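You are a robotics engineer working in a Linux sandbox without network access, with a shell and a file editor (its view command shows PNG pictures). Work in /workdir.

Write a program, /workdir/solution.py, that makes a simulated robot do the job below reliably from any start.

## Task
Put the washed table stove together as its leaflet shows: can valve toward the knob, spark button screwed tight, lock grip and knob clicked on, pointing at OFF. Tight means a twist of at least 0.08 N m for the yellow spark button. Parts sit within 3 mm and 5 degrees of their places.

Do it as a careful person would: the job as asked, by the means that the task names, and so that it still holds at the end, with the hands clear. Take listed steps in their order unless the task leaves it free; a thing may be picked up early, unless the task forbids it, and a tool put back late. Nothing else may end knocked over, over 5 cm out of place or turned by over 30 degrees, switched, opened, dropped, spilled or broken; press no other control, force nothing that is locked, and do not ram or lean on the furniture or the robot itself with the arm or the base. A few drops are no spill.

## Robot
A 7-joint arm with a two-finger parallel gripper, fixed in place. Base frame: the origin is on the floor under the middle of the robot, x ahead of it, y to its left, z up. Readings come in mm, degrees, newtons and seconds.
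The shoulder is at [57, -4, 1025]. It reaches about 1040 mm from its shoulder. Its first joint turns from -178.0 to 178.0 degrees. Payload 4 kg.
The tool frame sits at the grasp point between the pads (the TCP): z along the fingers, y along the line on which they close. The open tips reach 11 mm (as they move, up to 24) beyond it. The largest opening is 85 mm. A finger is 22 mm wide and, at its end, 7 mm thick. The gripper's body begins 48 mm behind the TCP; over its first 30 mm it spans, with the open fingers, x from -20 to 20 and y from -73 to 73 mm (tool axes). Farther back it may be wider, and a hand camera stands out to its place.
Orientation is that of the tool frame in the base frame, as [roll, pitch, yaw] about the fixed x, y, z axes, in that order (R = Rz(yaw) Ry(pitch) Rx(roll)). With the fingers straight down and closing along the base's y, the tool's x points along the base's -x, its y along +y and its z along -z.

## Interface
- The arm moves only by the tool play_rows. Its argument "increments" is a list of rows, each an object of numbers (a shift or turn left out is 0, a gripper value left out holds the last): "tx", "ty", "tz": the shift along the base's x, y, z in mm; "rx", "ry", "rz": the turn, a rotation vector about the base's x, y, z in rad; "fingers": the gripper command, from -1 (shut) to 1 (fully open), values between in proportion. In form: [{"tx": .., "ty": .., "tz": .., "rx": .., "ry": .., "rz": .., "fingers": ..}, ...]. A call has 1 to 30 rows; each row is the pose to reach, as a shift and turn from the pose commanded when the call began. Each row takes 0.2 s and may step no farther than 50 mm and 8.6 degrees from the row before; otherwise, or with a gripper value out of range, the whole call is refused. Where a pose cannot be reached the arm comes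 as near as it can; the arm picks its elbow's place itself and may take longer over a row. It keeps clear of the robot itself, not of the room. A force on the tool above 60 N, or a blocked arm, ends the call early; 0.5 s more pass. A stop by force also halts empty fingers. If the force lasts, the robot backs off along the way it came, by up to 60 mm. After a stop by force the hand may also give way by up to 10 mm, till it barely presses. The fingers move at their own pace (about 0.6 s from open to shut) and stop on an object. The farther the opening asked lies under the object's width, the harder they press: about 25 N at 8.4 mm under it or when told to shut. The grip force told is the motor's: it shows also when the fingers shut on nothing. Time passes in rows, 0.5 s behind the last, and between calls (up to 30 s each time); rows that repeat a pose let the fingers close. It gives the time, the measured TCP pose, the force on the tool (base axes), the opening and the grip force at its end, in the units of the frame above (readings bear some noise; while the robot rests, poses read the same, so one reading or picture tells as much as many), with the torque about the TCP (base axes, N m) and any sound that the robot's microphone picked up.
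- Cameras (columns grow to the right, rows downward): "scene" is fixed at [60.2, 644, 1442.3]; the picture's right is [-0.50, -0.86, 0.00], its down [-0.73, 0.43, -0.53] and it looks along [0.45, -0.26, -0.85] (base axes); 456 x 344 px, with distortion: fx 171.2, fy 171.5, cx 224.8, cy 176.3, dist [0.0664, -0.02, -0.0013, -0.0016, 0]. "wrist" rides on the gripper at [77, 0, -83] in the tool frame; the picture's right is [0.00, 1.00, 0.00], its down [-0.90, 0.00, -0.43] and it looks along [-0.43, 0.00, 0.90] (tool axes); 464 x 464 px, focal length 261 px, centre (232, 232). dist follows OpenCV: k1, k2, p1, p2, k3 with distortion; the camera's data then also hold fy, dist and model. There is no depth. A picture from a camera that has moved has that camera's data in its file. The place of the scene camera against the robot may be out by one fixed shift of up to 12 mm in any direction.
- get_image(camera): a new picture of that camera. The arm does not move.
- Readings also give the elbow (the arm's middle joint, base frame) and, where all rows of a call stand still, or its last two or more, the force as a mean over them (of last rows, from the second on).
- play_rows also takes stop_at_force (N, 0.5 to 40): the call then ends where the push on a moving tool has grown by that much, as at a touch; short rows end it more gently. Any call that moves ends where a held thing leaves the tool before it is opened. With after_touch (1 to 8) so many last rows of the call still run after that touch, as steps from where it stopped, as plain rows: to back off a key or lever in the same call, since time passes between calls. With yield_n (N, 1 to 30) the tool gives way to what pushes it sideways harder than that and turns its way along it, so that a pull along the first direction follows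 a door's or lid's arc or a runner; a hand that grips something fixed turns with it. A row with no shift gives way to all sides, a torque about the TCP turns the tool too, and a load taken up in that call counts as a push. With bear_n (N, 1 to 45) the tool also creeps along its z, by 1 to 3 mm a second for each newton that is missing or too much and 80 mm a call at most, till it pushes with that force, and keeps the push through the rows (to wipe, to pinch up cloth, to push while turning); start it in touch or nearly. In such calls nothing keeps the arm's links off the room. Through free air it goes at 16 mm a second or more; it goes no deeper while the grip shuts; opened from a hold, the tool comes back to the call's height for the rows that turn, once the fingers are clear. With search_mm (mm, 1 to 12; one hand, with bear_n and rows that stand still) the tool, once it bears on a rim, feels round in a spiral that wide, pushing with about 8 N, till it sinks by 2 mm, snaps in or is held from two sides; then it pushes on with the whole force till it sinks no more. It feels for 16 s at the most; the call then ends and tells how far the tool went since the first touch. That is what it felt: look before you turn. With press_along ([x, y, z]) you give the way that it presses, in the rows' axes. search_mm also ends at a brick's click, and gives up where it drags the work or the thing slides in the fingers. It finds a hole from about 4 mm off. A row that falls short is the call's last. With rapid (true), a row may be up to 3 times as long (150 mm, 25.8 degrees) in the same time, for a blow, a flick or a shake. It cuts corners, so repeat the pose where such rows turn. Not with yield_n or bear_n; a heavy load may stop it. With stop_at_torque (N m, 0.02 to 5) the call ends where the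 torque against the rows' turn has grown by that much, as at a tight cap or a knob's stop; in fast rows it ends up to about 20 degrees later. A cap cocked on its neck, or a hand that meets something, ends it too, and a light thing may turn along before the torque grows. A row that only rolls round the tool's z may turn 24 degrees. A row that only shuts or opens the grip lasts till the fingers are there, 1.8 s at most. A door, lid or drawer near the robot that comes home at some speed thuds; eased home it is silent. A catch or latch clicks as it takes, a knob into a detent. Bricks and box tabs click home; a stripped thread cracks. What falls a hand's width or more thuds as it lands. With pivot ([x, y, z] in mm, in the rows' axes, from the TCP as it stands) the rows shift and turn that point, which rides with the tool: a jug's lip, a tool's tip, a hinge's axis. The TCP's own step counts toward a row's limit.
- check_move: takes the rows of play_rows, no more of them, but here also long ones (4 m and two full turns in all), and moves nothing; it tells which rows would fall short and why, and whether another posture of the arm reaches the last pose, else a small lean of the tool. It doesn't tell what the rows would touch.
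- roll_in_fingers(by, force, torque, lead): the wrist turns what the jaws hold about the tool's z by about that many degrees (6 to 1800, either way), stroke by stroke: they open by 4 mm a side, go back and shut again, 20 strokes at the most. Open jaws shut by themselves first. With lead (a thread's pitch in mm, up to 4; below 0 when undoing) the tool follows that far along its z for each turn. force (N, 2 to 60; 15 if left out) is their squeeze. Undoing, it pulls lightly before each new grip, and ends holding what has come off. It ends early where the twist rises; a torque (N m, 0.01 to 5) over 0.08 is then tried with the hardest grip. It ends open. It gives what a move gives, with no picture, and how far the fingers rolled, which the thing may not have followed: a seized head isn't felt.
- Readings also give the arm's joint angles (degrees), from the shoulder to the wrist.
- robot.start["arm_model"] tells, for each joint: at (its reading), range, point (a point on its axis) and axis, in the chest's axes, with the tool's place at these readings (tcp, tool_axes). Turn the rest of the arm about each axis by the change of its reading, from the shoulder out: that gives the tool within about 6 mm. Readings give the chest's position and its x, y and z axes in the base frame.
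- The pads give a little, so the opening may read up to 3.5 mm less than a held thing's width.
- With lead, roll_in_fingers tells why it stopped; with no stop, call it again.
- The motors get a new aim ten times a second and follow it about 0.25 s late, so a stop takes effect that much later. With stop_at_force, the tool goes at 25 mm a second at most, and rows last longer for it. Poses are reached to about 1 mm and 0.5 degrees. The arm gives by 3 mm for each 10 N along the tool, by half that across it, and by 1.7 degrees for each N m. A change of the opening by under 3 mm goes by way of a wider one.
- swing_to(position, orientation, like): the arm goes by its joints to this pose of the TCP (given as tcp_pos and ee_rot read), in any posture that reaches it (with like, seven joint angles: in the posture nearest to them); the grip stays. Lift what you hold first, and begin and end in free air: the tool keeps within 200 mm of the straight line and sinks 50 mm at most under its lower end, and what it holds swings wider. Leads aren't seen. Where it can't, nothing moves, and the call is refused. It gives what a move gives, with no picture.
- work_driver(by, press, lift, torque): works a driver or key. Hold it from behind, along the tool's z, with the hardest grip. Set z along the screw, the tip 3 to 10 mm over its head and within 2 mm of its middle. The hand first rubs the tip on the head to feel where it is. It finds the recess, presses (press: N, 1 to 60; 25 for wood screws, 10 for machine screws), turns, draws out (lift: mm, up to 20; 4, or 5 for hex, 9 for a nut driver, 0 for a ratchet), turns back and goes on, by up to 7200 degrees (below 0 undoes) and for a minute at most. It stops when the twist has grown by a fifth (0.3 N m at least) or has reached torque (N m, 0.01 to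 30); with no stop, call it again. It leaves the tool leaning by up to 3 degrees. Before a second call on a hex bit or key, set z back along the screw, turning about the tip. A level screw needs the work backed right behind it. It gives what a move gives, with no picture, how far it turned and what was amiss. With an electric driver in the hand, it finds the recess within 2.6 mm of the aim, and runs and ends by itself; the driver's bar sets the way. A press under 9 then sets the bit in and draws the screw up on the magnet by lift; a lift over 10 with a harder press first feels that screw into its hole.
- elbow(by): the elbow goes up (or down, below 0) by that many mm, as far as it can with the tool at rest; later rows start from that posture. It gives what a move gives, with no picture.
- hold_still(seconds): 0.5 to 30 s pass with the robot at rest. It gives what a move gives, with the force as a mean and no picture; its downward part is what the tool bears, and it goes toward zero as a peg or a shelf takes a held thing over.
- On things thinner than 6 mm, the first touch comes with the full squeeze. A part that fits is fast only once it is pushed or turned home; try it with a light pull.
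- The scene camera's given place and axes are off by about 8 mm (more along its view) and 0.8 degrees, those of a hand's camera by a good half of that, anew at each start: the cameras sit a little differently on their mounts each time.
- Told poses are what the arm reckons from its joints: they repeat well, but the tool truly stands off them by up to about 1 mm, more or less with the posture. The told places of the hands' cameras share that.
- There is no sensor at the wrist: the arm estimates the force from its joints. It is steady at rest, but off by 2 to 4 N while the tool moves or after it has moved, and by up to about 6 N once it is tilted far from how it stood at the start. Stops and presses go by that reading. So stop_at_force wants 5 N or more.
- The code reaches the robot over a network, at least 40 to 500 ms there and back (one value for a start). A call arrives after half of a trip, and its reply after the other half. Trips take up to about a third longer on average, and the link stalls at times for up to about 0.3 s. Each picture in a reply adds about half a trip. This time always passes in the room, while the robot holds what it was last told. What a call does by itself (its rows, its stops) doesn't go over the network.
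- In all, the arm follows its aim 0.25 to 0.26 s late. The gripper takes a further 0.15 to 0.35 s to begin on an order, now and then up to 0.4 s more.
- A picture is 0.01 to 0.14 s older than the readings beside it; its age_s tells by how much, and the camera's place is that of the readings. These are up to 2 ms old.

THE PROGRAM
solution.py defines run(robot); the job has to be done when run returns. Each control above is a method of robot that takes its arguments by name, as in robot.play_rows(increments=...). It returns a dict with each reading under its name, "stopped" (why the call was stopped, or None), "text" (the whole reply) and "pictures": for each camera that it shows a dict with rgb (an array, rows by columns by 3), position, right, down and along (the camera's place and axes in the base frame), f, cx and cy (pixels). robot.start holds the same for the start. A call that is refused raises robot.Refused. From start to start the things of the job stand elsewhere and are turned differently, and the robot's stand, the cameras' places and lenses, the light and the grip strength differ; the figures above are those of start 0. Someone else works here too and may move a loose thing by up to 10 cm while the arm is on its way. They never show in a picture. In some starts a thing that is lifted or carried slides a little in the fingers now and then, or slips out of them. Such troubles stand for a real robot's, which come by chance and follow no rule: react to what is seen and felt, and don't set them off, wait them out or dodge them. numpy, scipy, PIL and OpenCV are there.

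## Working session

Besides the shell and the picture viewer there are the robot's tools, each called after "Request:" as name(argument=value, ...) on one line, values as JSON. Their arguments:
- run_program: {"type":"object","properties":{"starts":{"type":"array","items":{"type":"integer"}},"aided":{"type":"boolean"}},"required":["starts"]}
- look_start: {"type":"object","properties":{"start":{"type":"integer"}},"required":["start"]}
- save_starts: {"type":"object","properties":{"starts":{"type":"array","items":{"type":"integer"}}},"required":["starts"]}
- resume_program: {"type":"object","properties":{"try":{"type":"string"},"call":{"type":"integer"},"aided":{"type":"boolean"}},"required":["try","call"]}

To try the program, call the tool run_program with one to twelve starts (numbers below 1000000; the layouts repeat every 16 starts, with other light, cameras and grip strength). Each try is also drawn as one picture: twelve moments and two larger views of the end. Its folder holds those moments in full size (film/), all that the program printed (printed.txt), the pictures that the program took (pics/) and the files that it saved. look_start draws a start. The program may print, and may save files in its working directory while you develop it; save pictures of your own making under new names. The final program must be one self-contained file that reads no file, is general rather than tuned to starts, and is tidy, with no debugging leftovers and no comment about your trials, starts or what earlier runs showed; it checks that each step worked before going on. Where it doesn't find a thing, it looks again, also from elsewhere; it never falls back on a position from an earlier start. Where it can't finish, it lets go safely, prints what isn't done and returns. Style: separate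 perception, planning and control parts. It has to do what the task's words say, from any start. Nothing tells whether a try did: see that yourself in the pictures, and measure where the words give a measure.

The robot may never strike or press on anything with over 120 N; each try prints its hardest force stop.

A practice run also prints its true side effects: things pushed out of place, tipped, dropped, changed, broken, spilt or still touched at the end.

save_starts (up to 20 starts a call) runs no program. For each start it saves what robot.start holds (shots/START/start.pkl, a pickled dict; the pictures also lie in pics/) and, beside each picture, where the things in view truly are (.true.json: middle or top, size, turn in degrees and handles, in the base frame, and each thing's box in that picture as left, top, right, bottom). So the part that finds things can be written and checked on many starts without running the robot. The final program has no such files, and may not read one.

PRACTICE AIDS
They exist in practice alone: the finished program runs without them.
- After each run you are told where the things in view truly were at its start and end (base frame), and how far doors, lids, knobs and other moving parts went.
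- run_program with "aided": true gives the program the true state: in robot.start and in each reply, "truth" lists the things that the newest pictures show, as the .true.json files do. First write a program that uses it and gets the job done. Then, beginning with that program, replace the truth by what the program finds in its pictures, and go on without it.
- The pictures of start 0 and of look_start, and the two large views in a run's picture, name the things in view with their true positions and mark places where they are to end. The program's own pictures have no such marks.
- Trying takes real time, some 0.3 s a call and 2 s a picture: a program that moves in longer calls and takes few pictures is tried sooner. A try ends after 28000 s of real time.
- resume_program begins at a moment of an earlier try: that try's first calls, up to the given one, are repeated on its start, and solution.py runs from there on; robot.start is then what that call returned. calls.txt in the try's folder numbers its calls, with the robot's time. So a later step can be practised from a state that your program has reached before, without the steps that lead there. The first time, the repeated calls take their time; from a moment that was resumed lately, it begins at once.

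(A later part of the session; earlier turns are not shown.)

```bash
cd /workdir && cat src/g_hand.py src/e_arm.py src/z_debug.py mk.py lg.sh
```

```text
# ======================================================================================
# Control
# ======================================================================================

class Trouble(Exception):
    """A step did not go as planned."""


class Refusal(Trouble):
    """The robot would not make a move."""


class Failure(Exception):
    """The job cannot be finished."""


class Hand:
    """Moves the tool through poses and keeps the newest readings."""

    def __init__(self, robot):
        self.robot, self.reading, self.sounds = robot, robot.start, []
        self.held_width, self.camera, self.bias = None, None, np.eye(4)

    @property
    def pose(self):
        return self.bias @ tool_pose(self.reading)

    @property
    def opening(self):
        return self.reading["width"]

    @property
    def joints(self):
        return np.array(self.reading["joint angles"], float)

    def call(self, control, **arguments):
        """Uses a control of the robot; returns why the robot stopped, or None."""
        try:
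            self.reading = getattr(self.robot, control)(**arguments)
        except self.robot.Refused as refusal:
            raise Refusal(f"the robot refused: {refusal}") from refusal
        self.sounds += str(self.reading.get("heard", "")).replace(",", " ").split()
        if self.held_width and ("left the tool" in str(self.reading["stopped"]) or self.opening < self.held_width / 2):
            self.held_width = None
            raise Trouble("it slipped out of the fingers")
        return self.reading["stopped"]

    def play(self, poses, opening=None, **options):
        """Plays the poses as rows; returns why the robot stopped, or None."""
        origin = self.pose
        for first in range(0, len(poses), 30):
            rows = []
            for pose in poses[first:first + 30]:
                change = np.r_[pose[:3, 3] - origin[:3, 3], np.radians(rotation_vector(pose @ inverse(origin)))]
                rows.append(dict(zip(("tx", "ty", "tz", "rx", "ry", "rz"), change.tolist())))
                if opening is not None:
                    rows[-1]["fingers"] = float(np.clip(opening / 42.5 - 1, -1, 1))
            stopped = self.call("play_rows", increments=rows, **options)
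            origin = poses[first + len(rows) - 1]
            if "left the tool" in str(stopped):
                nearest = min(range(first, first + len(rows)), key=lambda k: gap(poses[k], self.pose))
                return self.play(between(self.pose, poses[nearest]) + poses[nearest + 1:], opening, **options)
            if stopped or (first + 30 < len(poses) and gap(self.pose, origin) > 8):
                return stopped or "a row fell short"
        return None

    def follow(self, poses, opening=None):
        """Plays poses through free air."""
        stopped = self.play(poses, opening)
        if stopped:
            raise Trouble(stopped)

    def move(self, goal, step=25.0):
        self.follow(between(self.pose, goal, step) + [goal])

    def feel(self, goal, step, way=UP):
        """Sinks slowly to the goal from this way, or to a touch; returns why the robot stopped, or None."""
        start = shift(*(way * (self.pose[2, 3] - goal[2, 3]) / way[2])) @ goal
        return self.play(between(start, goal, step), stop_at_force=8.0)

    def open(self, opening):
        self.held_width = None
        self.play([self.pose] * 3, opening)

    def grip(self, width):
        """Shuts the fingers; returns whether they hold something of about this width."""
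        self.play([self.pose] * 3, 0)
        self.held_width = self.opening if max(width - 5, 1.0) < self.opening < width + 5 else None
        return self.held_width is not None

    def swing(self, goal, joints):
        """Goes to a pose in about this posture; returns whether the robot found a way."""
        angles = Rotation.from_matrix(goal[:3, :3]).as_euler("xyz", degrees=True)
        try:
            self.call("swing_to", position=goal[:3, 3].tolist(), orientation=angles.tolist(), like=joints.tolist())
        except Refusal:
            return False
        return True

    def view(self, camera="wrist"):
        view = View(self.robot.get_image(camera=camera)["pictures"][camera], self.pose, self.opening)
        if camera == "wrist" and self.camera is not None:
            view.tool = view.told @ inverse(self.camera)
        return view


# ======================================================================================
# Planning
# ======================================================================================

DOWN = turn(y=180)


def tool_pose(reading):
    pose = shift(*reading["tcp_pos"])
    pose[:3, :3] = Rotation.from_euler("xyz", reading["ee_rot"], degrees=True).as_matrix()
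    return pose


class Arm:
    """The arm's kinematics with its elbow upright."""

    def __init__(self, start):
        model = start["arm_model"]
        points = np.array(model["point"]) @ np.array(start["chest axes"]) + start["chest position"]
        tcp = np.array(model["tcp"]) @ np.array(start["chest axes"]) + start["chest position"]
        self.shoulder = np.r_[points[0, :2], points[1, 2]]
        self.upper, self.fore = np.linalg.norm(points[3] - points[1]), np.linalg.norm(points[5] - points[3])
        self.hand = np.linalg.norm(tcp - points[5])
        self.longest, self.shortest = self.upper + self.fore - 7, 262.0
        self.camera = inverse(tool_pose(start)) @ View(start["pictures"]["wrist"], tool_pose(start), 85).told

    def wrist(self, tool):
        return tool[:3, 3] - self.hand * tool[:3, 2] - self.shoulder

    def joints(self, tool):
        wrist = self.wrist(tool)
        cosine = (wrist @ wrist - self.upper ** 2 - self.fore ** 2) / (2 * self.upper * self.fore)
        elbow = np.arccos(np.clip(cosine, -1, 1))
        lift = np.arctan2(np.hypot(*wrist[:2]), wrist[2]) - np.arctan2(self.fore * np.sin(elbow),
                                                                       self.upper + self.fore * np.cos(elbow))
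        base, lift, elbow = np.degrees([np.arctan2(wrist[1], wrist[0]), lift, elbow])
        rest = turn(y=-lift - elbow) @ turn(z=-base) @ tool @ turn(z=180)
        fifth, seventh = -np.degrees(np.arctan2([rest[1, 2], rest[2, 1]], [rest[0, 2], -rest[2, 0]]))
        return np.array([base, lift, 0.0, elbow, fifth, tilt_of(rest), seventh])

    @staticmethod
    def orientation(joints):
        return (turn(z=joints[0]) @ turn(y=joints[1] + joints[3]) @ turn(z=-joints[4]) @ turn(y=joints[5])
                @ turn(z=180 - joints[6]))

    def strain(self, tool):
        """How near to its limits the arm is in this pose: 0 at ease, infinite out of reach."""
        length = np.linalg.norm(self.wrist(tool))
        if not self.shortest - 0.5 <= length <= self.longest + 0.5:
            return np.inf
        joints = self.joints(tool)
        room = np.array([(self.longest - length) / 35, (length - self.shortest) / 30, (125 - abs(joints[4])) / 40,
                         (joints[5] - 14) / 18, (113 - joints[5]) / 10, (168 - abs(joints[6])) / 30])
        return np.inf if room.min() < -0.03 else float((np.maximum(1 - room, 0) ** 2).sum())

    def within_reach(self, tool):
        """The pose, moved level toward or away from the shoulder as far as the arm's length demands."""
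        wrist = self.wrist(tool)
        length = np.clip(np.linalg.norm(wrist), self.shortest + 2, self.longest - 2)
        level = np.sqrt(max(length ** 2 - wrist[2] ** 2, 1.0))
        return shift(*(unit(wrist[:2]) * level - wrist[:2])) @ tool

    def bearing(self, point):
        return np.degrees(np.arctan2(*(point[:2] - self.shoulder[:2])[::-1]))

    def viewpoint(self, target, distance, side=0, roll=0, lean=25):
        """An easy pose that aims the hand's camera at a point, leaning sideways, rolled and leaning out by so much."""
        def aimed(lean):
            tool = turn(z=self.bearing(target)) @ turn(x=side) @ turn(y=-lean) @ turn(z=180 + roll) @ DOWN
            camera = tool @ self.camera
            return self.within_reach(shift(*(target - distance * camera[:3, 2] - camera[:3, 3])) @ tool)

        leans = sorted(range(0, 51, 5), key=lambda other: abs(other - lean + 2))
        return min(map(aimed, leans), key=lambda tool: round(self.strain(tool), 1))


def between(a, b, step=40.0, turn_step=7.5):
    """Poses on the straight way from a to b, without a."""
    count = max(1, int(np.ceil(max(gap(a, b) / step, angle_between(a, b) / turn_step))))
    return [blend(a, b, share) for share in np.arange(1, count + 1) / count]


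def crossing(arm, start, roll, goal, step):
    """Poses from the start, where the last joint reads roll, to the goal, on which the wrist turns as its joints allow."""
    first, last = arm.joints(start), arm.joints(goal)
    first[6] = roll + wrap(first[6] - roll)
    count = int(max(gap(start, goal) / step, np.abs(last - first).max() / 7)) + 1
    return [shift(*(start[:3, 3] * (1 - k) + goal[:3, 3] * k)) @ arm.orientation(first * (1 - k) + last * k)
            for k in np.arange(count + 1) / count]


def through(corners, step=42.0):
    """Rows along straight ways from each pose to the next, that come to rest at the last."""
    return [pose for a, b in zip(corners, corners[1:]) if gap(a, b) + angle_between(a, b) > 0.05
            for pose in between(a, b, step, 8.2)] + corners[-1:]
np.set_printoptions(precision=1, suppress=True, linewidth=220)
RESUME=None
DROPS=0.0
LIMIT=1300
LOG=dict(calls=0,shots=[],truth=None,job=None,tag='',states={},skip=[],t0=time.time(),drop=None,dropped=Counter())
_print=print
LOGF=open('log.txt','w')
def print(*a,**k):
    if 'file' in k: return
    s=' '.join(map(str,a)); LOGF.write(s+'\n'); LOGF.flush()
    if s[:1] in 'abcdefghijklmnopqrstuvwxyz' or s[:4] in('Givi','Not ','The ','FAIL','EXC ','FORC'): _print(f"#{LOG['calls']}",s[:110])
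def r1(x): return np.round(np.array(x,float),1).tolist()
def r2(x): return np.round(np.array(x,float),2).tolist()
def wrapm(cls,name):
    def deco(f):
        old=getattr(cls,name); setattr(cls,name,lambda self,*a,**k: f(old,self,*a,**k))
    return deco
class Spy:
    def __init__(s,robot): s.r=robot; s.start=robot.start; s.Refused=robot.Refused
    def __getattr__(s,name):
        def f(**a):
            if LOG['calls']>LIMIT or time.time()-LOG['t0']>4200: raise RuntimeError('limit')
            try: d=getattr(s.r,name)(**a)
            except s.r.Refused as e: print(' REFUSED',name,str(e)[:300],LOG['job'].hand.reading['joint angles'],{k:r1(v) for k,v in a.items() if k!='increments'}); raise
            LOG['calls']+=1
            if name=='get_image': LOG['truth']=d.get('truth'); return d
            extra={k:v for k,v in d.items() if k not in('t','tcp_pos','ee_rot','wrist_force','moment','width','finger_force','joint angles','elbow',"joints allow a turn about the tool's z of",'stopped','text','pictures','truth','chest position','chest axes','mean force')}
            print(f" #{LOG['calls']} {name[:5]}{len(a.get('increments',[])) or ''} t={d['t']:.0f} z={d['tcp_pos'][2]:.1f} F={np.array(d['wrist_force'])} w={d['width']}/{d['finger_force']} q3={d['joint angles'][2]:.0f} q7={d['joint angles'][6]:.0f}",(d['stopped'] or '')[:70],{k:str(v)[:200] for k,v in extra.items() if k[:7]!='stopped'} or '')
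            return d
        return f
@wrapm(Hand,'view')
def _(old,self,camera='wrist'):
    v=old(self,camera); w=LOG['job'].world
    LOG['shots'].append(dict(call=LOG['calls'],camera=camera,tag=LOG['tag'],truth=LOG['truth'],tool=v.tool,told=v.told,opening=self.opening,world=w and pack(w,room=w.room)))
    print(f" #{LOG['calls']} pic"); return v
def truth_of(kind,mid):
    c=[t for t in LOG['truth'] or [] for k,K in KEY.items() if k in t['name'] and K is kind]
    return min(c,key=lambda t:np.linalg.norm(mid-t['centre'])) if c else None
def err(kind,pose):
    c=carry(pose,kind.corners); mid=carry(pose,kind.middle); t=truth_of(kind,mid)
    return f"err {r1(mid-t['centre'])} tilt {tilt_of(pose):.1f}/{t['tilt']}" if t else f"tilt {tilt_of(pose):.1f}"
GOT=[]; _settle=settle
def settle(*a,**k):
    r=_settle(*a,**k); GOT.append(r); del GOT[:-400]; return r
@wrapm(World,'refit')
def _(old,self,thing,views,*a,**k):
    p=thing.pose; r=old(self,thing,views,*a,**k)
    print('   refit' if r else '   REFIT',thing.kind.name,r,r2(GOT[-1][1]),r1(twist_of(inverse(p)@GOT[-1][0])),err(thing.kind,thing.pose)); return r
@wrapm(World,'sits')
def _(old,self,thing,seat,views):
    r=old(self,thing,seat,views)
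    print('   sits' if r else '   SITS',thing.kind.name,r,*[f"{r2(l)} {r1(thing.kind.astray(p,seat))}" for p,l in GOT[-2:]],err(thing.kind,seat)); return r
@wrapm(World,'seen_through')
def _(old,self,thing,pose,views):
    r=old(self,thing,pose,views)
    if r: print('   SEEN THROUGH',thing.kind.name,err(thing.kind,pose))
    return r
EX=[]
@wrapm(World,'examine')
def _(old,self,*a):
    r=old(self,*a); EX.append(r); return r
@wrapm(World,'recover')
def _(old,self,thing,views,point,seats):
    EX.clear(); GOT.clear(); t=time.process_time(); r=old(self,thing,views,point,seats)
    print('   RECOVER',thing.kind.name,round(float(r),2),f'{time.process_time()-t:.0f}s','seats',len(seats),[(round(float(l),2),int(tilt_of(p))) for l,p in sorted(EX,key=lambda e:-e[0])[:6]],'at',r1(carry(inverse(self.case.pose),thing.middle)),err(thing.kind,thing.pose)); return r
@wrapm(World,'recover_case')
def _(old,self,views):
    p=self.case.pose; r=old(self,views); print('   RECOVER case',r,r1(twist_of(inverse(p)@self.case.pose)),err(CASE,self.case.pose)); return r
FIT=[]
@wrapm(Load,'fit')
def _(old,self,*a):
    r=old(self,*a); FIT.append(r); return r
@wrapm(Load,'follow')
def _(old,self,view,hiders):
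    FIT.clear(); h=self.held; old(self,view,hiders); k=self.thing.kind; plan=LOG['job'].plan; pose=view.tool@self.held
    far=any(self.held is f[1] for f in FIT[2:])
    print('   SLID' if far else '   held',f'n={len(self.imprint.points)} {max(f[0] for f in FIT[:2]):.2f}/{max(f[0] for f in FIT[2:]):.2f}',r1(carry(self.held,k.middle)-carry(h,k.middle)),f'{angle_between(h,self.held):.1f}deg','over seat',r1(carry(pose,k.middle)-carry(seated(plan.seat),k.middle)),err(k,pose))
@wrapm(Planner,'next_move')
def _(old,self,kind):
    t=time.process_time(); p=old(self,kind); t=time.process_time()-t
    if p:
        a,b=p.thing.pose@p.grip.tool,seated(p.seat,p.drop)@p.grip.tool
        print(f"PLAN #{LOG['calls']} {p.thing.kind.name} {t:.0f}s cost {p.cost:.1f} grip {p.grip.cost:.1f} w{p.grip.width}/{p.grip.wide} lean {180-tilt_of(a):.0f}>{180-tilt_of(b):.0f} tilt {tilt_of(p.thing.pose):.0f}>{tilt_of(seated(p.seat)):.0f} drop {p.drop}",'' if p.seat.host else 'TO TABLE',r1(carry(inverse(self.world.case.pose),p.thing.middle)))
        LOG['drop']=None
        if RNG.random()<DROPS*0.3**LOG['dropped'][kind]: LOG['drop']=RNG.choice(['start','mid','end'])
    else: print(f"PLAN #{LOG['calls']} {kind.name} {t:.0f}s NONE")
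    return p
@wrapm(Hand,'follow')
def _(old,self,poses,opening=None):
    if LOG['drop'] and self.held_width and LOG['job'].world.load and (LOG['drop']=='start' or LOG.get('travel')):
        n=len(poses) if LOG['drop']!='mid' else max(1,int(len(poses)*RNG.random())); old(self,poses[:n],opening)
        p=self.pose; self.play(between(p,p@turn(y=RNG.uniform(-14,14)))); print('FORCED DROP',LOG['tag'],LOG['drop']); LOG['drop']=None; LOG['dropped'][LOG['job'].plan.thing.kind]+=1
        self.open(min(85,self.opening+8)); self.play([self.pose]*3,0)
        if self.opening>1.5: self.open(85)
        raise Trouble('it slipped out of the fingers')
    return old(self,poses,opening)
@wrapm(Job,'travel')
def _(old,self,*a):
    LOG['travel']=True
    try: return old(self,*a)
    finally: LOG['travel']=False
@wrapm(Job,'due')
def _(old,self): return [k for k in old(self) if k not in LOG['skip']]
@wrapm(Job,'attempt')
def _(old,self,kind):
    LOG['tag']=kind.name; LOG['states'][LOG['calls']]=pack(self,robot=self.hand.robot,room=self.world.room,reading=self.hand.reading); return old(self,kind)
for name in ('review','seek','let_go','find_stove_again','centre'):
    @wrapm(Job,name)
    def _(old,self,*a,name=name): print(f"  {name.upper()} #{LOG['calls']}"); return old(self,*a)
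@wrapm(Job,'insert')
def _(old,self,plan,hops):
    c=LOG['calls']; r=old(self,plan,hops); print('  insert' if r and LOG['calls']-c<4 else '  INSERT',plan.thing.kind.name,r,LOG['calls']-c,'calls'); return r
def run(robot):
    global RNG
    RNG=np.random.default_rng(int(abs(sum(robot.start['tcp_pos']))*10)+int(np.asarray(robot.start['pictures']['wrist']['rgb']).sum()) if robot.start.get('pictures') else 1)
    spy=Spy(robot)
    try:
        if RESUME:
            LOG['calls'],room,b=pickle.loads(zlib.decompress(base64.b64decode(RESUME)))
            job=LOG['job']=unpack(b,robot=spy,room=room.astype(float),reading=robot.start)
        else:
            job=LOG['job']=Job(spy); job.survey(); w=job.world
            print('MOUNT',twist_of(w.mount),'case',twist_of(w.case.pose),'bias',r2(job.hand.bias[:3,3]),'lost',[t.kind.name for t in w.things if t.lost])
        while job.due():
            try: job.assemble()
            except Failure as e:
                print('FAILED',e); LOG['skip'].append(job.due()[0])
                if job.plan: job.let_go(); job.plan=None
                if len(LOG['skip'])>1 or LOG['skip'][0] in(PAN,HEAD): break
    except Exception:
        print(traceback.format_exc().replace('\n','\n  ')); print('EXC ',LOG['tag'],traceback.format_exc().strip().split('\n')[-1][:200])
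    print('end: cpu',round(time.process_time()),'wall',round(time.time()-LOG['t0']),'rss',resource.getrusage(resource.RUSAGE_SELF).ru_maxrss//1024)
    w=LOG['job'].world
    pickle.dump(dict(shots=LOG['shots'],states=LOG['states'],last=w and pack(w,room=w.room),room=w and w.room is not None and np.clip(w.room,-100,100).astype(np.int8)),open('shots.pkl','wb'))
# mk.py final | mk.py dev [drops=0.3] [resume=RUN:CALL] : builds solution.py
import sys,glob,pickle,base64,zlib
a=sys.argv[1:]; o=dict(x.split('=') for x in a[1:])
s=''.join(open(f).read() for f in sorted(glob.glob('/workdir/src/[a-x]_*.py')))
if a[0]!='final':
    d=open('/workdir/src/z_debug.py').read().replace('DROPS=0.0','DROPS='+o.get('drops','0.0'))
    if 'resume' in o:
        run,call=o['resume'].split(':'); D=pickle.load(open(glob.glob(f'/workdir/runs/{run}*')[0]+'/shots.pkl','rb'))
        c=max(k for k in D['states'] if k<=int(call)); print('resume at call',c)
        d=d.replace('RESUME=None','RESUME='+repr(base64.b64encode(zlib.compress(pickle.dumps((c,D['room'],D['states'][c]))))))
    s+='\n\n# development only\n'+open('/workdir/src/y_pack.txt').read()+d
compile(s,'solution.py','exec'); open('/workdir/solution.py','w').write(s); print(s.count('\n'),'lines')
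#!/bin/bash
# lg.sh run [from to]: events, or all lines between two calls
f=$(ls -d /workdir/runs/$1* | head -1)/log.txt
if [ -n "$2" ]; then awk -v a=$2 -v b=$3 '/^ #[0-9]+/{n=substr($1,2)+0} n>=a&&n<=b' $f | cut -c1-${W:-190}
else grep -v "^ #\|^   [a-z]\|^  insert\|REFIT burner head False .0.0" $f | uniq | sed 's/np.float64//g' | cut -c1-${W:-190}; fi
```

```bash
cd /workdir && cat src/d_find.py
```

```text
class Chart:
    """What several pictures agree on in level layers over a rectangle of the table: edges and colours."""
    CELL, LAYER = 3.0, 3.0

    def __init__(self, views, frame, half_x, half_y):
        self.views, self.layers = views, {}
        self.size = np.array([int(2 * half_x / self.CELL), int(2 * half_y / self.CELL)])
        self.corner = frame @ shift(-half_x, -half_y)

    def warp(self, view, image, level, fineness, border=cv2.BORDER_CONSTANT):
        """The image of a view, laid on a layer with so many samples along a cell."""
        seen, step = inverse(view.camera) @ self.corner @ shift(z=level * self.LAYER), self.CELL / fineness
        seen = seen @ shift((step - self.CELL) / 2, (step - self.CELL) / 2)
        lens = np.array([[view.focal, 0, view.centre[0]], [0, view.focal, view.centre[1]], [0, 0, 1]])
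        return cv2.warpPerspective(image, lens @ (seen[:3, [0, 1, 3]] * [step, step, 1]), tuple(self.size * fineness),
                                   flags=cv2.INTER_LINEAR | cv2.WARP_INVERSE_MAP, borderMode=border)

    def weights(self, level):
        """How much each view counts in each cell: the more, the finer it shows the cell."""
        if ("weights", level) not in self.layers:
            columns, rows = np.meshgrid(*(np.arange(count, dtype=np.float32) * self.CELL for count in self.size))
            weights = []
            for view in self.views:
                seen = (inverse(view.camera) @ self.corner @ shift(z=level * self.LAYER)).astype(np.float32)
                x, y, z = inverse(seen)[:3, 3].astype(np.float32)
                ahead = seen[2, 0] * columns + seen[2, 1] * rows + seen[2, 3] > 30
                steepness = z * z / ((columns - x) ** 2 + (rows - y) ** 2 + z * z)
                weights.append(self.warp(view, view.open_area(), level, 1) * ahead * steepness ** 1.5)
            total = sum(weights) + 0.15
            self.layers["weights", level] = [weight / total for weight in weights]
        return self.layers["weights", level]

    def edges(self, level):
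        """The strength of edges times the cosine and the sine of twice the angle of their normals."""
        if ("edges", level) not in self.layers:
            total = np.zeros((2, *self.size[::-1]), np.float32)
            for view, weight in zip(self.views, self.weights(level // 4 * 4 + 2)):
                rows, columns = np.flatnonzero(weight.any(axis=1)), np.flatnonzero(weight.any(axis=0))
                if not len(rows):
                    continue
                rows, columns = slice(rows[0], rows[-1] + 1), slice(columns[0], columns[-1] + 1)
                image = self.warp(view, view.colour, level, 2, cv2.BORDER_REPLICATE)
                image = image[2 * rows.start:2 * rows.stop, 2 * columns.start:2 * columns.stop]
                dx, dy = (cv2.Sobel(image, -1, 1 - k, k, scale=1 / 8) for k in (0, 1))
                xx, yy, xy = (cv2.transform(a * b, np.full((1, 3), 1 / 3)) for a, b in ((dx, dx), (dy, dy), (dx, dy)))
                strength = xx + yy + 5.0 ** 2
                for layer, part in zip(total, (xx - yy, 2 * xy)):
                    small = cv2.resize(part / strength, weight[rows, columns].shape[::-1], interpolation=cv2.INTER_AREA)
                    layer[rows, columns] += small * weight[rows, columns]
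            self.layers["edges", level] = total
        return self.layers["edges", level]

    def tint(self, name, level):
        if (name, level) not in self.layers:
            self.layers[name, level] = sum(self.warp(view, view.tint(name), level, 1) * weight
                                           for view, weight in zip(self.views, self.weights(level // 4 * 4 + 2)))
        return self.layers[name, level]

    def gather(self, terms):
        """For each cell the sum of weight times layer at so far from the cell, over (layer, offset, weight)."""
        total = np.zeros(self.size[::-1], np.float32)
        width, height = self.size
        for layer, (x, y), weight in terms:
            x, y = int(round(x / self.CELL)), int(round(y / self.CELL))
            if abs(x) < width and abs(y) < height:
                part = total[max(-y, 0):height - max(y, 0), max(-x, 0):width - max(x, 0)]
                cv2.scaleAdd(layer[max(y, 0):height + min(y, 0), max(x, 0):width + min(x, 0)], float(weight), part, part)
        return total

    @staticmethod
    def template(kind, rest):
        """Edge points of a resting thing, their directions and how well they show from above."""
        eyes = carry(inverse(rest), np.r_[circle(170, 350, 6), [[0, 0, 350]]])
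        points, tangents = kind.shape.edges_from(eyes[-1])
        shown = np.mean([~kind.shape.hides(eye, points) for eye in eyes], axis=0)
        points, tangents = carry(rest, points), tangents @ rest[:3, :3].T
        chosen = some(np.flatnonzero((shown > 0.3) & (np.abs(tangents[:, 2]) < 0.85)), 150)
        directions = np.arctan2(tangents[chosen, 1], tangents[chosen, 0])
        alike = np.cos(directions[:, None] - directions) ** 8 @ shown[chosen]
        weights = shown[chosen] / alike
        return points[chosen], directions, weights / weights.sum()

    def search(self, kind, rest, count):
        """The likeliest places of a kind of thing in this rest, as (score, pose)."""
        points, directions, weights = self.template(kind, rest)
        marks = carry(rest, kind.marks[:12])
        period = kind.period if tilt_of(rest) < 1 else 360
        steps = max(1, int(np.radians(period) * np.linalg.norm(points[:, :2], axis=1).max() / 4))
        best, best_yaw = np.zeros((2, *self.size[::-1]), np.float32)
        for yaw in np.arange(steps) * period / steps:
            terms = []
            for point, direction, weight in zip(carry(turn(z=yaw), points), directions + np.radians(yaw), weights):
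                cosine, sine = self.edges(int(round(point[2] / self.LAYER)))
                terms += [(cosine, point[:2], -weight * np.cos(2 * direction)),
                          (sine, point[:2], -weight * np.sin(2 * direction))]
            colour = self.gather((self.tint(kind.tint, int(mark[2] / self.LAYER) // 2 * 2 + 1), mark[:2], 1 / len(marks))
                                 for mark in carry(turn(z=yaw), marks))
            score = self.gather(terms) * np.minimum(colour / kind.cover, 1)
            best_yaw[score > best], best = yaw, np.maximum(best, score)
        rows, columns = np.nonzero((best == ndimage.maximum_filter(best, 5)) & (best > 0.02))
        order = np.argsort(-best[rows, columns])[:count]
        return [(best[row, column], self.corner @ flat(column * self.CELL, row * self.CELL, 0, best_yaw[row, column]) @ rest)
                for row, column in zip(rows[order], columns[order])]


class Volume:
    """What pictures show of new edges and of a kind's colour, in each cell of a box that stands on the table."""
    BINS = 8

    def __init__(self, kind, views, known, foot, span, height):
        self.kind, self.views, self.cell = kind, views, np.clip(kind.radius / 12, 2.5, 6.0)
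        self.margin = int(kind.radius / self.cell) + 2
        self.counts = (np.array([height, 2 * span, 2 * span]) / self.cell).astype(int) + 2 * self.margin
        self.corner, self.middle = foot - [span, span, 0] - self.margin * self.cell, foot + [0, 0, height / 2]
        self.strides = np.array([1, self.counts[2], self.counts[2] * self.counts[1]])
        cells = np.moveaxis(np.indices(self.counts, np.float32)[::-1], 0, -1).reshape(-1, self.counts[2], 3)
        self.edges, colour = [], 0
        for view in views:
            pixels = view.project(cells * self.cell + self.corner).astype(np.float32)
            slack = int(round(0.9 * self.cell * view.focal / np.linalg.norm(view.camera[:3, 3] - self.middle)))
            self.edges.append([cv2.remap(image, pixels, None, cv2.INTER_NEAREST).ravel()
                               for image in self.new_edges(view, known, slack)])
            colour += cv2.remap(view.tint(kind.tint) * view.open_area(), pixels, None, cv2.INTER_NEAREST).ravel()
        self.colour = np.uint8(2 * colour + 0.5)

    def bins(self, directions):
        return np.rint(np.arctan2(directions[..., 1], directions[..., 0]) / np.pi * self.BINS).astype(int) % self.BINS

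    def new_edges(self, view, known, slack):
        """For each direction, from 0 to 4, how clear an edge that no known thing accounts for is near each pixel."""
        smooth = cv2.GaussianBlur(np.sqrt(view.colour + 10), (0, 0), 0.8)
        dx, dy = (cv2.Sobel(smooth, -1, 1 - k, k, scale=1 / 8) for k in (0, 1))
        xx, yy, xy = (cv2.blur((a * b).mean(axis=2), (3, 3)) for a, b in ((dx, dx), (dy, dy), (dx, dy)))
        old = np.zeros((self.BINS, *xx.shape), np.uint8)
        for shape, pose in known:
            trace = Trace(view, view.camera, shape, pose, [other for other in known if other[1] is not pose], 1)
            along = trace.normals[:, ::-1] * [1, -1] * 0.6 * shape.spacing / np.linalg.norm(trace.pixel_steps[:, :1], axis=2)
            for pixel, step, k in zip(trace.pixels, along, self.bins(along)):
                cv2.line(old[k], *(np.rint(pixel + side * step).astype(int).tolist() for side in (-1, 1)), 1, 3)
        round_ = cv2.getStructuringElement(cv2.MORPH_ELLIPSE, (2 * slack + 1,) * 2)
        for k in range(self.BINS):
            angle = 2 * np.pi * k / self.BINS
            agreement = ((yy - xx) * np.cos(angle) - 2 * xy * np.sin(angle)) / (xx + yy + 0.12 ** 2)
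            fresh = view.open_area() * (1 - 0.7 * (old[k] | old[k - 1] | old[(k + 1) % self.BINS]))
            yield np.uint8(4 * cv2.dilate(np.float32(ramp(agreement, 0.25, 0.85) * fresh), round_) + 0.5)

    def terms(self, pose):
        """Pairs of a volume and of the point of a thing at this pose that should find something in it."""
        shape, terms = self.kind.shape, [(self.colour, mark) for mark in carry(pose, self.kind.marks[:8])]
        for view, edges in zip(self.views, self.edges):
            eye = carry(inverse(pose), view.camera[:3, 3])
            points, tangents = (some(array, 110) for array in shape.edges_from(eye))
            shown = ~shape.hides(eye, points)
            points, ends = (carry(pose, some(array[shown], 40)) for array in (points, points + tangents))
            terms += [(edges[k], point) for k, point in zip(self.bins(view.project(ends) - view.project(points)), points)]
        return terms

    def search(self, attitude):
        """The likeliest place of the thing in this orientation, as (score, pose)."""
        pose = shift(*self.middle) @ attitude @ shift(*-self.kind.middle)
        lowest = self.margin + int((self.middle[2] - carry(pose, self.kind.corners)[:, 2].min()) / self.cell)
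        first, levels = self.strides @ (self.margin, self.margin, lowest), max(self.counts[0] - self.margin - lowest - 1, 1)
        total, terms = np.zeros(levels * self.strides[2], np.uint16), self.terms(pose)
        starts = first + np.rint((np.array([point for _, point in terms]) - self.middle) / self.cell).astype(int) @ self.strides
        parts = [volume[start:start + len(total)] for (volume, _), start in zip(terms, starts)]
        for k in range(0, len(parts), 30):
            total += functools.reduce(operator.iadd, parts[k + 1:k + 30], parts[k].copy())
        total = total.reshape(levels, *self.counts[1:])[:, :-2 * self.margin, :-2 * self.margin]
        z, y, x = np.unravel_index(total.argmax(), total.shape)
        place = self.corner + self.cell * np.array([x + self.margin, y + self.margin, z + lowest])
        return total[z, y, x] / (4 * len(terms)), shift(*(place - self.middle)) @ pose


TABLE_GUESS = 740.0
FAINT, CLEAR = 0.42, 0.65
SNUG, ASKEW = (0.5, 0.5, 0.15, 0.3, 0.3, 1), (2, 2, 2, 3, 3, 3)


class Likeness(namedtuple("Likeness", "edges colour")):
    @property
    def strict(self):
        return self.edges * self.colour

    @property
    def mild(self):
        """The measure for a thing that is expected there: a near lamp or a shadow may take its colour."""
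        return self.edges * (0.7 + 0.3 * self.colour)


def likeness(kind, pose, views, hiders, counts):
    """From 0 to 1, how well the edges in the views bear out a thing at this pose, and how well its colour does."""
    marks, colours = carry(pose, kind.marks), []
    for view in views:
        pixels = view.project(marks)
        shown = view.inside(pixels) & (sample(view.open_area(), pixels[None])[0] > 0.9)
        for shape, place in hiders:
            shown &= ~shape.hides(carry(inverse(place), view.camera[:3, 3]), carry(inverse(place), marks))
        colours.extend(sample(view.tint(kind.tint), pixels[None])[0][shown])
    edges = counts[:, 1].sum() / (counts[:, 0].sum() + 10)
    return Likeness(edges, min(1.0, (np.sum(colours) / kind.cover + 1) / (len(colours) + 1)))


def settle(kind, pose, views, hiders, reach, spread=(4, 4, 0, 0, 0, 6)):
    """Fits a thing near this pose, its middle shifted and turned by about spread; returns its pose and its likeness."""
    spread, middle = np.array(spread, float), shift(*carry(pose, kind.middle))
    if not kind.period and tilt_of(pose) < 10:
        spread[5] = 0

    def moved(numbers):
        return middle @ twist(numbers) @ inverse(middle) @ pose

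    numbers, _, counts = fit_edges([(view, kind.shape, hiders + view.load) for view in views],
                                   lambda numbers: [(view.camera, moved(numbers)) for view in views], spread, reach)
    return moved(numbers), likeness(kind, moved(numbers), views, hiders, counts)


def pointed(pose, views):
    """The pose of the knob, turned so that its x lies along the white pointer."""
    spokes = np.stack([circle(radius, 18.5, 120) for radius in (6, 8, 10, 12, 14)])
    light = sum(sample(view.colour.min(axis=2), view.project(carry(pose, spokes))).mean(axis=0) for view in views)
    ridge = light - np.maximum(np.roll(light, 9), np.roll(light, -9))
    return pose @ turn(z=3.0 * ndimage.uniform_filter1d(ridge, 5, mode="wrap").argmax())


def misturned(kind, pose, views):
    return kind is KNOB and tilt_of(pose) < 50 and angle_between(pose, pointed(pose, views)) > 20


def best_views(views, point, count):
    """The views that show this point largest."""
    showing = []
    for view in views:
        pixel = view.project(point)
        if view.inside(pixel, 8) and view.open_area()[int(pixel[1]), int(pixel[0])]:
            showing.append((np.linalg.norm(view.camera[:3, 3] - point), len(showing), view))
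    return [view for _, _, view in sorted(showing)[:count]]


def reddest_place(view):
    """The place on the table over which the view shows the most red within the size of the stove, or None."""
    chart = Chart([view], shift(z=TABLE_GUESS + DECK), 1100, 1100)
    red = cv2.blur(chart.tint("red", 0), (60, 60))
    row, column = np.unravel_index(red.argmax(), red.shape)
    return carry(chart.corner, [column * chart.CELL, row * chart.CELL, -DECK]) if red.max() > 0.12 else None


def find_case(view, near):
    """The pose of the stove's case in one view, on a table of only roughly known height, or None."""
< truncated lines 251-325 >
...ing: a bright background eats into its outline, which would pass for distance.
        """
        pivot = shift(*self.touch) @ turn(y=np.degrees(np.arctan2(-view.tool[2, 0], -view.tool[2, 2])))

        def moved(numbers):
            return pivot @ twist(numbers[:6]) @ inverse(pivot) @ held

        def shown(numbers):
            return view.tool @ np.diag([1, 1 + numbers[6] / self.half_width, 1, 1]) @ moved(numbers)

        numbers = fit_edges([(view, self.imprint, hiders)], lambda numbers: [(view.camera, shown(numbers))], spread, reach,
                            np.array([0, 0, slide, 0, swing, 0, 0], float))[0]
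        trace = Trace(view, view.camera, self.imprint, shown(numbers), hiders, 3.5)
        offsets, strength = trace.peaks(np.zeros(len(trace.points)), 1.0)
        telling = 0.1 + trace.normals[:, 1] ** 2
        like = telling @ (strength * np.exp(-(offsets / 1.5) ** 2)) / (telling.sum() + 3)
        return like - 0.015 * np.hypot(min(numbers[2], numbers[2] / 4), 1.4 * np.sqrt(abs(numbers[4]))), moved(numbers)

    def follow(self, view, hiders):
        like, held = max((self.fit(pose, view, hiders, 0, self.CREEP) for pose in (self.held, self.gripped)),
                         key=lambda fit: fit[0])
        starts = [(6, 0, 0), (25, 0, 0)] + [(4, *start) for start in itertools.product((0, 4, 8), range(-8, 9, 4))]
        if like < 0.45:
            starts += [(4, *start) for start in itertools.product(range(0, 21, 4), range(-30, 31, 6))]
        far_like, far = max((self.fit(self.held, view, hiders, reach, self.SLIDE, slide, swing)
                             for reach, slide, swing in starts), key=lambda fit: fit[0])
        if far_like > max(like + 0.12, 0.3):
            self.held = far
        elif like > 0.25:
            self.held = held


class World:
    """Where the stove and the parts are, and what else stands on the table."""
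    SLICE, SPAN = 45.0, 140.0

    def __init__(self, mount, case):
        self.mount, self.case, self.things = mount, Thing(CASE, case), []
        self.table, self.load, self.phantoms = case[2, 3], None, []
        self.corner, self.room, self.ground = np.eye(4), None, None

    def adopt(self, view):
        view.camera = view.told @ self.mount
        view.load = [(self.load.thing.kind.shape, view.tool @ self.load.held)] if self.load else []
        return view

    def all_but(self, *things):
        things += (self.load.thing,) if self.load else ()
        return [thing for thing in [self.case] + self.things if thing not in things and not thing.lost]

    def riders(self, thing):
        return [other for other in self.things if other.seat] if thing is self.case else []

    def near(self, point, distance, *without):
        return [thing for thing in self.all_but(*without)
                if np.linalg.norm((thing.middle - point)[:2]) < thing.kind.radius + distance]

    def hiders(self, point, *without):
        return [(thing.kind.shape, thing.pose) for thing in self.near(point, 170, *without)]

    def on_table(self, x, y, yaw=0.0):
        return flat(x, y, self.table, yaw)

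    def place(self, thing, pose):
        """Notes the new pose of a thing; what is fitted to the case goes with the case."""
        for rider in self.riders(thing):
            rider.pose = pose @ inverse(thing.pose) @ rider.pose
        thing.pose = pose

    def taken(self, kind, pose, *without):
        """Whether another thing is already where this one would be."""
        inner = carry(pose, kind.filling)
        return any((shape.distance(carry(inverse(place), inner)) < 1.0).mean() > 0.15
                   for shape, place in self.hiders(carry(pose, kind.middle), *without))

    def candidates(self, kind, chart, rests, count, *without):
        """Places where the chart and its views bear out this kind of thing, as (merit, pose)."""
        found = sorted((pair for rest in rests for pair in chart.search(kind, rest, count)), key=lambda pair: -pair[0])
        for score, pose in found[:2 * count]:
            views = best_views(chart.views, carry(pose, kind.middle), 4)
            if score > 0.12 and views and not self.taken(kind, pose, *without):
                hiders = self.hiders(pose[:3, 3], *without)
                if kind is KNOB and tilt_of(pose) < 10:
                    pose = pointed(settle(kind, pose, views, hiders, 3)[0], views)
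                pose, like = max((settle(kind, pose @ turn(z=yaw), views, hiders, 3)
                                  for yaw in ((0, 180) if kind is SUPPORT else (0,))), key=lambda fit: fit[1].strict)
                if like.strict > FAINT and score * like.strict > kind.merit:
                    yield score * like.strict, pose

    def missing(self):
        return [kind for kind, count in LOOSE.items() if sum(thing.kind is kind for thing in self.things) < count]

    def take_stock(self, views):
        """Finds the things that are still missing, the clearest first."""
        chart = Chart(views, self.case.pose @ shift(50, -50), 640, 360)
        found = [(merit, kind, pose) for kind in self.missing()
                 for merit, pose in self.candidates(kind, chart, kind.usual_rests, LOOSE[kind] + 3)]
        for _, kind, pose in sorted(found, key=lambda entry: -entry[0]):
            if kind in self.missing() and not self.taken(kind, pose):
                self.things.append(Thing(kind, pose))

    def shown(self, thing, view, step=(0, 0, 0)):
        """How many edge points of a thing the view should show, or would after this step of the hand."""
        back = shift(*np.negative(step))
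        hiders = [(shape, back @ pose) for shape, pose in self.hiders(thing.middle, thing)] + view.load
        return len(Trace(view, view.camera, thing.kind.shape, back @ thing.pose, hiders, 1).points)

    def in_sight(self, thing, views):
        """Whether the views should show enough of a thing to tell if it is there."""
        enough = min(0.12 * len(thing.kind.shape.points), 100)
        return sum(self.shown(thing, view) for view in views) > enough * len(views)

    def refit(self, thing, views, reach=8, spread=(4, 4, 0, 0, 0, 4), trust=1.0):
        """Follows a thing that is about where it was; returns whether the views show it there."""
        pose, like = settle(thing.kind, thing.pose, views, self.hiders(thing.middle, thing), reach, spread)
        if like.mild < 0.45 or misturned(thing.kind, pose, views):
            return False
        self.place(thing, blend(thing.pose, pose, trust))
        return True

    def seen_through(self, thing, pose, views):
        """Whether the views show the edges that a thing at this pose would hide."""
        hiders, on_edge = self.hiders(carry(pose, thing.kind.middle), thing), []
        for view, (shape, place) in itertools.product(views, hiders):
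            trace = Trace(view, view.camera, shape, place, [other for other in hiders if other[1] is not place], 3.5)
            offsets, strength = trace.peaks(np.zeros(len(trace.points)), 0.8)
            back = inverse(pose)
            hidden = thing.kind.shape.hides(carry(back, view.camera[:3, 3]), carry(back @ place, trace.points), -1.0)
            on_edge.extend((strength * (np.abs(offsets) < trace.slack))[hidden])
        return np.sum(on_edge) > 0.42 * (len(on_edge) + 5)

    def sits(self, thing, seat, views):
        """Whether the views show a thing in its seat, rather than nowhere or askew."""
        hiders = self.hiders(seat[:3, 3], thing)
        snug, askew = (settle(thing.kind, seat, views, hiders, 6, spread) for spread in (SNUG, ASKEW))
        pose, like = askew if askew[1].edges > snug[1].edges + 0.1 else snug
        if (like.mild < 0.45 or not thing.kind.fits(pose, seat) or misturned(thing.kind, pose, views)
                or like.edges < 0.7 and self.seen_through(thing, pose, views)):
            return False
        thing.pose = pose
        return True

    def recover_case(self, views):
        """Searches for the stove round where it was; returns whether it is found."""
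        chart = Chart(views, self.on_table(*self.case.middle[:2]), 130 + CASE.radius, 130 + CASE.radius)
        found = list(self.candidates(CASE, chart, CASE.rests, 4, self.case, *self.riders(self.case)))
        if found:
            self.place(self.case, max(found, key=lambda pair: pair[0])[1])
        return bool(found)

    def rested(self, kind, pose):
        """The pose laid exactly into a rest on the table that it is near, or None."""
        for rest in kind.rests:
            error, middle = pose @ inverse(rest), carry(rest, kind.middle)
            x, y, z = carry(pose, kind.middle)
            if tilt_of(error) < 3 + 200 / kind.radius and abs(z - self.table - middle[2]) < 3.5:
                return self.on_table(x, y, yaw_of(error)) @ shift(*-middle[:2]) @ rest
        return None

    def doubt(self, thing, pose):
        """How unlikely it is that a thing lies so: afloat, sunk into something, upside down, or where none was felt."""
        kind, middle = thing.kind, carry(pose, thing.kind.middle)
        height = carry(pose, kind.corners)[:, 2].min() - self.table
        afloat = min(height, apart(kind.shape, kind.skin, pose, self.all_but(thing)))
        return (np.clip(0.04 * (afloat - 2.5), 0, 0.3) + max(0, -0.07 * (height + 1.2)) + 0.04 * (tilt_of(pose) > 130)
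                + self.taken(kind, pose, thing) + sum(0.1 * (np.linalg.norm(middle - at) < 15) for at in self.phantoms))

    def examine(self, thing, pose, views):
        """Fits a thing freely near a rough pose; returns how well the views bear it out, and its pose."""
        kind, hiders = thing.kind, self.hiders(carry(pose, thing.kind.middle), thing)
        for reach in (6, 3):
            pose, like = settle(kind, pose, views, hiders, reach, (4, 4, 4) + (200 / kind.radius,) * 3)
        if kind.round and tilt_of(pose) > 1:
            pose = pose @ turn(z=np.degrees(np.arctan2(-pose[2, 1], -pose[2, 0])))
        if (rested := self.rested(kind, pose)) is not None:
            rested, rested_like = settle(kind, rested, views, hiders, 3)
            if rested_like.edges > like.edges - 0.06:
                return rested_like.strict + 0.06 - self.doubt(thing, rested), rested
        return like.strict - self.doubt(thing, pose), pose

    def recover(self, thing, views, point, seats):
        """Searches round a point for a thing that may lie in any way, or in a seat; returns how clearly it shows."""
        def empty_seat(like, pose):
            return (FAINT < like < 0.75 and any(kind.astray(pose, seat)[0] < 10 for seat in seats)
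                    and self.seen_through(thing, pose, views))

        kind, near = thing.kind, self.near(point, self.SPAN + 60, thing)
        height = max([carry(other.pose, other.kind.corners)[:, 2].max() - self.table for other in near] + [0])
        volume = Volume(kind, views, [(other.kind.shape, other.pose) for other in near], np.r_[point[:2], self.table],
                        self.SPAN, min(height, 100) + kind.radius + 10)
        step, tried = np.degrees(2.4 * volume.cell / kind.radius), []
        fits = [(0.0, thing.pose), self.examine(thing, thing.pose, views)]
        for seat in seats:
            pose, like = settle(kind, seat, views, self.hiders(seat[:3, 3], thing), 3, SNUG)
            fits.append((like.strict + (0.08 if gap(thing.pose, seat) < 10 else -0.08), pose))
        for least, most in ((0, 20), (20, 50)):
            found = sorted(map(volume.search, kind.attitudes(step, least, most)), key=lambda pair: -pair[0])
            fresh = (pose for score, pose in found[:300] if score > 0.8 * found[0][0]
                     and all(max(np.divide(kind.astray(pose, other), (8, 16))) > 1 for other in tried)
                     and not self.taken(kind, pose, thing))
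            for pose in itertools.islice(fresh, 12):
                tried.append(pose)
                fits.append(self.examine(thing, pose, views))
            fits += [self.examine(thing, pose, views) for _, pose in heapq.nlargest(2, fits, key=lambda fit: fit[0])]
            like, pose = next(fit for fit in sorted(fits, key=lambda fit: -fit[0]) if not empty_seat(*fit))
            if like > CLEAR:
                break
        thing.lost = like <= FAINT
        if not thing.lost:
            thing.pose = pointed(pose, views) if kind is KNOB and tilt_of(pose) < 50 else pose
        return like

    def map_obstacles(self, views):
        """Marks, slice by slice above the table, what no view shows as bare table or as a known thing."""
        chart = Chart(views, self.case.pose @ shift(50, -50), 700, 450)
        bare = [view.bare() for view in views]
        known = [np.maximum(mask, cv2.dilate(np.float32(np.max([view.silhouette(thing.kind.shape, thing.pose)
                 for thing in self.all_but()], axis=0)), np.ones((15, 15)))) for view, mask in zip(views, bare)]

        def share(masks, height):
            level = int(height / chart.LAYER)
            weights = chart.weights(level)
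            seen = sum(weights)
            return sum(chart.warp(view, mask, level, 1) * weight
                       for view, mask, weight in zip(views, masks, weights)) / (seen + 1e-6), seen > 0.2

        labels = ndimage.label(ndimage.binary_opening(share(known, 0)[0] > 0.5, iterations=3))[0]
        large = np.flatnonzero(np.bincount(labels.ravel())[1:] * chart.CELL ** 2 > 250 ** 2) + 1
        filled = np.zeros(labels.shape, np.uint8)
        if len(large):
            cv2.fillConvexPoly(filled, cv2.convexHull(np.argwhere(np.isin(labels, large))[:, ::-1].astype(np.int32)), 1)
        filled, slices = filled > 0, []
        for height in self.SLICE * np.arange(1, 4):
            free, seen = share(known, height)
            filled = filled & (free < 0.25) & (seen | bool(slices))
            solid = ndimage.binary_opening(ndimage.binary_closing(filled, iterations=2), iterations=4)
            solid[0, 0] = True
            slices.append((ndimage.distance_transform_edt(~solid) - ndimage.distance_transform_edt(solid)) * chart.CELL)
        self.corner, self.room = chart.corner, np.array(slices)
        self.ground = ConvexHull(np.concatenate([carry(thing.pose, thing.kind.corners)[:, :2]
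                                                 for thing in self.all_but()])).equations

    def over_table(self, point, margin):
        """Whether a point is, by this margin, within the outline of where the things first stood."""
        return (self.ground @ [*point[:2], 1]).max() < -margin

    def room_for(self, points):
        """How far the points keep from the obstacles; below zero if they reach into one."""
        x, y, z = carry(inverse(self.corner), points).T
        index = np.array([z / self.SLICE - 1, y / Chart.CELL, x / Chart.CELL]).astype(int)
        index = np.clip(index, 0, np.array(self.room.shape)[:, None] - 1)
        return np.maximum(self.room[tuple(index)], z - 200).min()
```

```bash
cd /workdir && ls -la runs/021_start60; tail -12 runs/021_start60/log.txt | cut -c1-220; tail -5 runs/021_start60/calls.txt | cut -c1-200; cat runs/021_start60/printed.txt | tail
```

```text
total 1688
drwxr-xr-x  4 agent agent    4096 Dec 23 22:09 .
drwxr-xr-x 82 agent agent    4096 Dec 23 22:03 ..
-rw-r--r--  1 agent agent    2394 Jan  1  1970 calls.txt
drwxr-xr-x  2 agent agent    4096 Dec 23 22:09 film
-rw-r--r--  1 agent agent 1567141 Jan  1  1970 film.png
-rw-r--r--  1 agent agent    9424 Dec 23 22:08 log.txt
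drwxr-xr-x  2 agent agent    4096 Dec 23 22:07 pics
-rw-r--r--  1 agent agent     154 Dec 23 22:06 printed.txt
-rw-r--r--  1 agent agent  122363 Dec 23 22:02 solution.py
 #109 swing t=190 z=916.8 F=[-1.3  0.8 -1.8] w=85.3/0.0 q3=-0 q7=-21  
 #110 pic
 #111 play_6 t=192 z=898.2 F=[-0.8  0.7 -0.4] w=85.3/0.1 q3=-14 q7=-10  
 #112 pic
 #113 play_6 t=194 z=916.4 F=[-1.1  0.6 -2. ] w=85.3/0.1 q3=-28 q7=9  
 #114 swing t=196 z=916.6 F=[-1.   1.3 -2.4] w=85.3/0.0 q3=-14 q7=15  
 #115 swing t=198 z=916.3 F=[ 0.9 -0.5 -1.1] w=85.3/0.0 q3=-2 q7=20  
 #116 pic
   RECOVER burner head 0.59 8s seats 1 [(0.59, 80), (0.59, 80), (0.59, 80), (0.58, 80), (0.58, 80), (0.58, 80)] at [-318.7, -175.3, 31.2] err [-0.3, -0.2, 0.3] tilt 80.4/81
   refit wind ring True [0.77, 1.0] [0.3, -0.3, 0.0, 0.0, 0.0, 0.0] err [-0.4, 0.4, -0.9] tilt 0.0/0
   refit burner head True [0.74, 1.0] [-0.0, 0.0, -0.1, 0.1, 0.0, -0.0] err [-0.4, -0.2, 0.3] tilt 80.4/81
PLAN #116 burner head 0s cost 0.3 grip 0.2 w53.5/71.5 lean 61>20 tilt 80>0 drop 0  [-318.7, -175.3, 31.2]
113 194.5 s play_rows
114 196.1 s swing_to
115 197.5 s swing_to
116 197.7 s get_image
117 210.2 s play_rows
#43 FORCED DROP drip pan mid
#45 drip pan: it slipped out of the fingers
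#93 FORCED DROP burner head start
#95 burner head: it slipped out of the fingers
```

```bash
cd /workdir && grep -H "^end:" runs/021*/log.txt runs/020*/log.txt; free -m; nproc; dmesg 2>/dev/null | tail -5; cat /sys/fs/cgroup/memory.events 2>/dev/null; cat /sys/fs/cgroup/memory.peak /sys/fs/cgroup/memory.max 2>/dev/null; sed -n 248,330p src/d_find.py
```

```text
runs/021_start61/log.txt:end: cpu 298 wall 1599 rss 331
runs/021_start62/log.txt:end: cpu 168 wall 1916 rss 330
runs/021_start63/log.txt:end: cpu 175 wall 2145 rss 331
runs/021_start64/log.txt:end: cpu 1576 wall 4204 rss 331
runs/021_start65/log.txt:end: cpu 102 wall 1513 rss 331
runs/021_start66/log.txt:end: cpu 137 wall 1838 rss 345
runs/021_start67/log.txt:end: cpu 69 wall 1258 rss 330
runs/021_start68/log.txt:end: cpu 135 wall 1728 rss 310
runs/021_start69/log.txt:end: cpu 112 wall 1456 rss 370
runs/021_start70/log.txt:end: cpu 1545 wall 4204 rss 331
runs/021_start71/log.txt:end: cpu 143 wall 1382 rss 330
runs/020_start48/log.txt:end: cpu 110 wall 1344 rss 337
runs/020_start49/log.txt:end: cpu 340 wall 2161 rss 365
runs/020_start50/log.txt:end: cpu 84 wall 1418 rss 340
runs/020_start51/log.txt:end: cpu 55 wall 1256 rss 336
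runs/020_start52/log.txt:end: cpu 172 wall 1574 rss 331
runs/020_start53/log.txt:end: cpu 62 wall 1286 rss 337
runs/020_start54/log.txt:end: cpu 76 wall 1353 rss 331
runs/020_start55/log.txt:end: cpu 208 wall 1670 rss 387
runs/020_start56/log.txt:end: cpu 135 wall 1541 rss 390
runs/020_start57/log.txt:end: cpu 67 wall 1226 rss 337
runs/020_start58/log.txt:end: cpu 60 wall 1265 rss 336
runs/020_start59/log.txt:end: cpu 57 wall 1276 rss 336
               total        used        free      shared  buff/cache   available
Mem:            3984         285        3780          13          84        3698
Swap:              0           0           0
2

def find_case(view, near):
    """The pose of the stove's case in one view, on a table of only roughly known height, or None."""
    chart = Chart([view], shift(*near), 270, 270)
    found = [pair for level in range(-30, 31, 15) for pair in chart.search(CASE, shift(z=level), 1)]
    for _, rough in sorted(found, key=lambda pair: -pair[0])[:3]:
        fits = [settle(CASE, rough @ flat(0, 0, z, yaw), [view], [], 6, (6, 6, 10, 0.6, 0.6, 2))
                for z in (-7, 0, 7) for yaw in (-1, 0, 1)]
        pose, like = max(fits, key=lambda fit: fit[1].strict)
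        if like.strict > 0.55:
            return pose
    return None


def calibrate(views, case):
    """The camera's true place against its told one and the pose of the case, or None if the views disagree."""
    spread = [15, 15, 15, 0, 0, 2, 4, 4, 8, 0.6, 0.6, 0.6] + [0.3] * 3 * len(views)
    numbers, case = np.zeros(len(spread)), flat(*case[:3, 3], yaw_of(case))
    for count in range(1, len(views) + 1):
        def place(numbers):
            mount, pose = twist(numbers[6:12]), case @ twist(numbers[:6])
            return [(shift(*numbers[12 + 3 * k:15 + 3 * k]) @ view.told @ mount, pose)
                    for k, view in enumerate(views[:count])]

        for reach in (18, 4):
            numbers, _, counts = fit_edges([(view, CASE.shape, []) for view in views[:count]], place, spread, reach, numbers)
    if (counts[:, 1] < 0.5 * counts[:, 0]).any():
        return None
    return twist(numbers[6:12]), case @ twist(numbers[:6])


def reconcile(views):
    """The told place of the camera on the tool, and the fixed shift by which the tool's readings stand off it."""
    terms = np.concatenate([np.c_[view.tool[:3, :3], np.eye(3)] for view in views] + [0.5 * np.eye(6)[3:]])
    ways = np.concatenate([view.told[:3, 3] - view.tool[:3, 3] for view in views] + [np.zeros(3)])
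    numbers = np.linalg.lstsq(terms, ways, rcond=None)[0]
    camera = shift(*numbers[:3])
    camera[:3, :3] = Rotation.from_matrix([view.tool[:3, :3].T @ view.told[:3, :3] for view in views]).mean().as_matrix()
    return camera, shift(*numbers[3:])


class Thing:
    """A thing on the table. home is where it was first seen, and seat the place that it is fitted into."""

    def __init__(self, kind, pose, lost=False):
        self.kind, self.pose, self.lost = kind, pose, lost
        self.home, self.seat, self.doubted = None if lost else pose, None, False

    @property
    def middle(self):
        return carry(self.pose, self.kind.middle)


def apart(shape, points, pose, things):
    """How far a shape, with these points on it, keeps from the things."""
    least, placed = 50.0, carry(pose, points)
    for thing in things:
        near = placed[np.linalg.norm(placed - thing.middle, axis=1) < thing.kind.radius + least]
        if len(near):
            least = min(least, thing.kind.shape.distance(carry(inverse(thing.pose), near)).min(),
                        shape.distance(carry(inverse(pose) @ thing.pose, thing.kind.shape.points)).min())
    return least


class Load:
    """A thing in the hand: its pose in the tool frame, followed from the picture taken as it was gripped."""
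    CREEP, SLIDE = (0.1, 0.03, 0.1, 0.05, 0.2, 0.05, 0.4), (0.6, 0.3, 4, 0.5, 4, 0.5, 0.4)

    def __init__(self, thing, touch, view):
        self.thing, self.touch = thing, touch
        self.held = self.gripped = inverse(view.tool) @ thing.pose
        self.imprint = Trace(view, view.camera, thing.kind.shape, thing.pose, [], 3.5).imprint()
        self.half_width = np.abs(carry(self.held, thing.kind.corners)[:, 1]).max()

    def fit(self, held, view, hiders, reach, spread, slide=0, swing=0):
        """Fits a slide (z is down) and a swing about the pads; returns how well the view bears it out, and the pose.

        The last number widens the thing: a bright background eats into its outline, which would pass for distance.
        """
        pivot = shift(*self.touch) @ turn(y=np.degrees(np.arctan2(-view.tool[2, 0], -view.tool[2, 2])))

        def moved(numbers):
            return pivot @ twist(numbers[:6]) @ inverse(pivot) @ held
```

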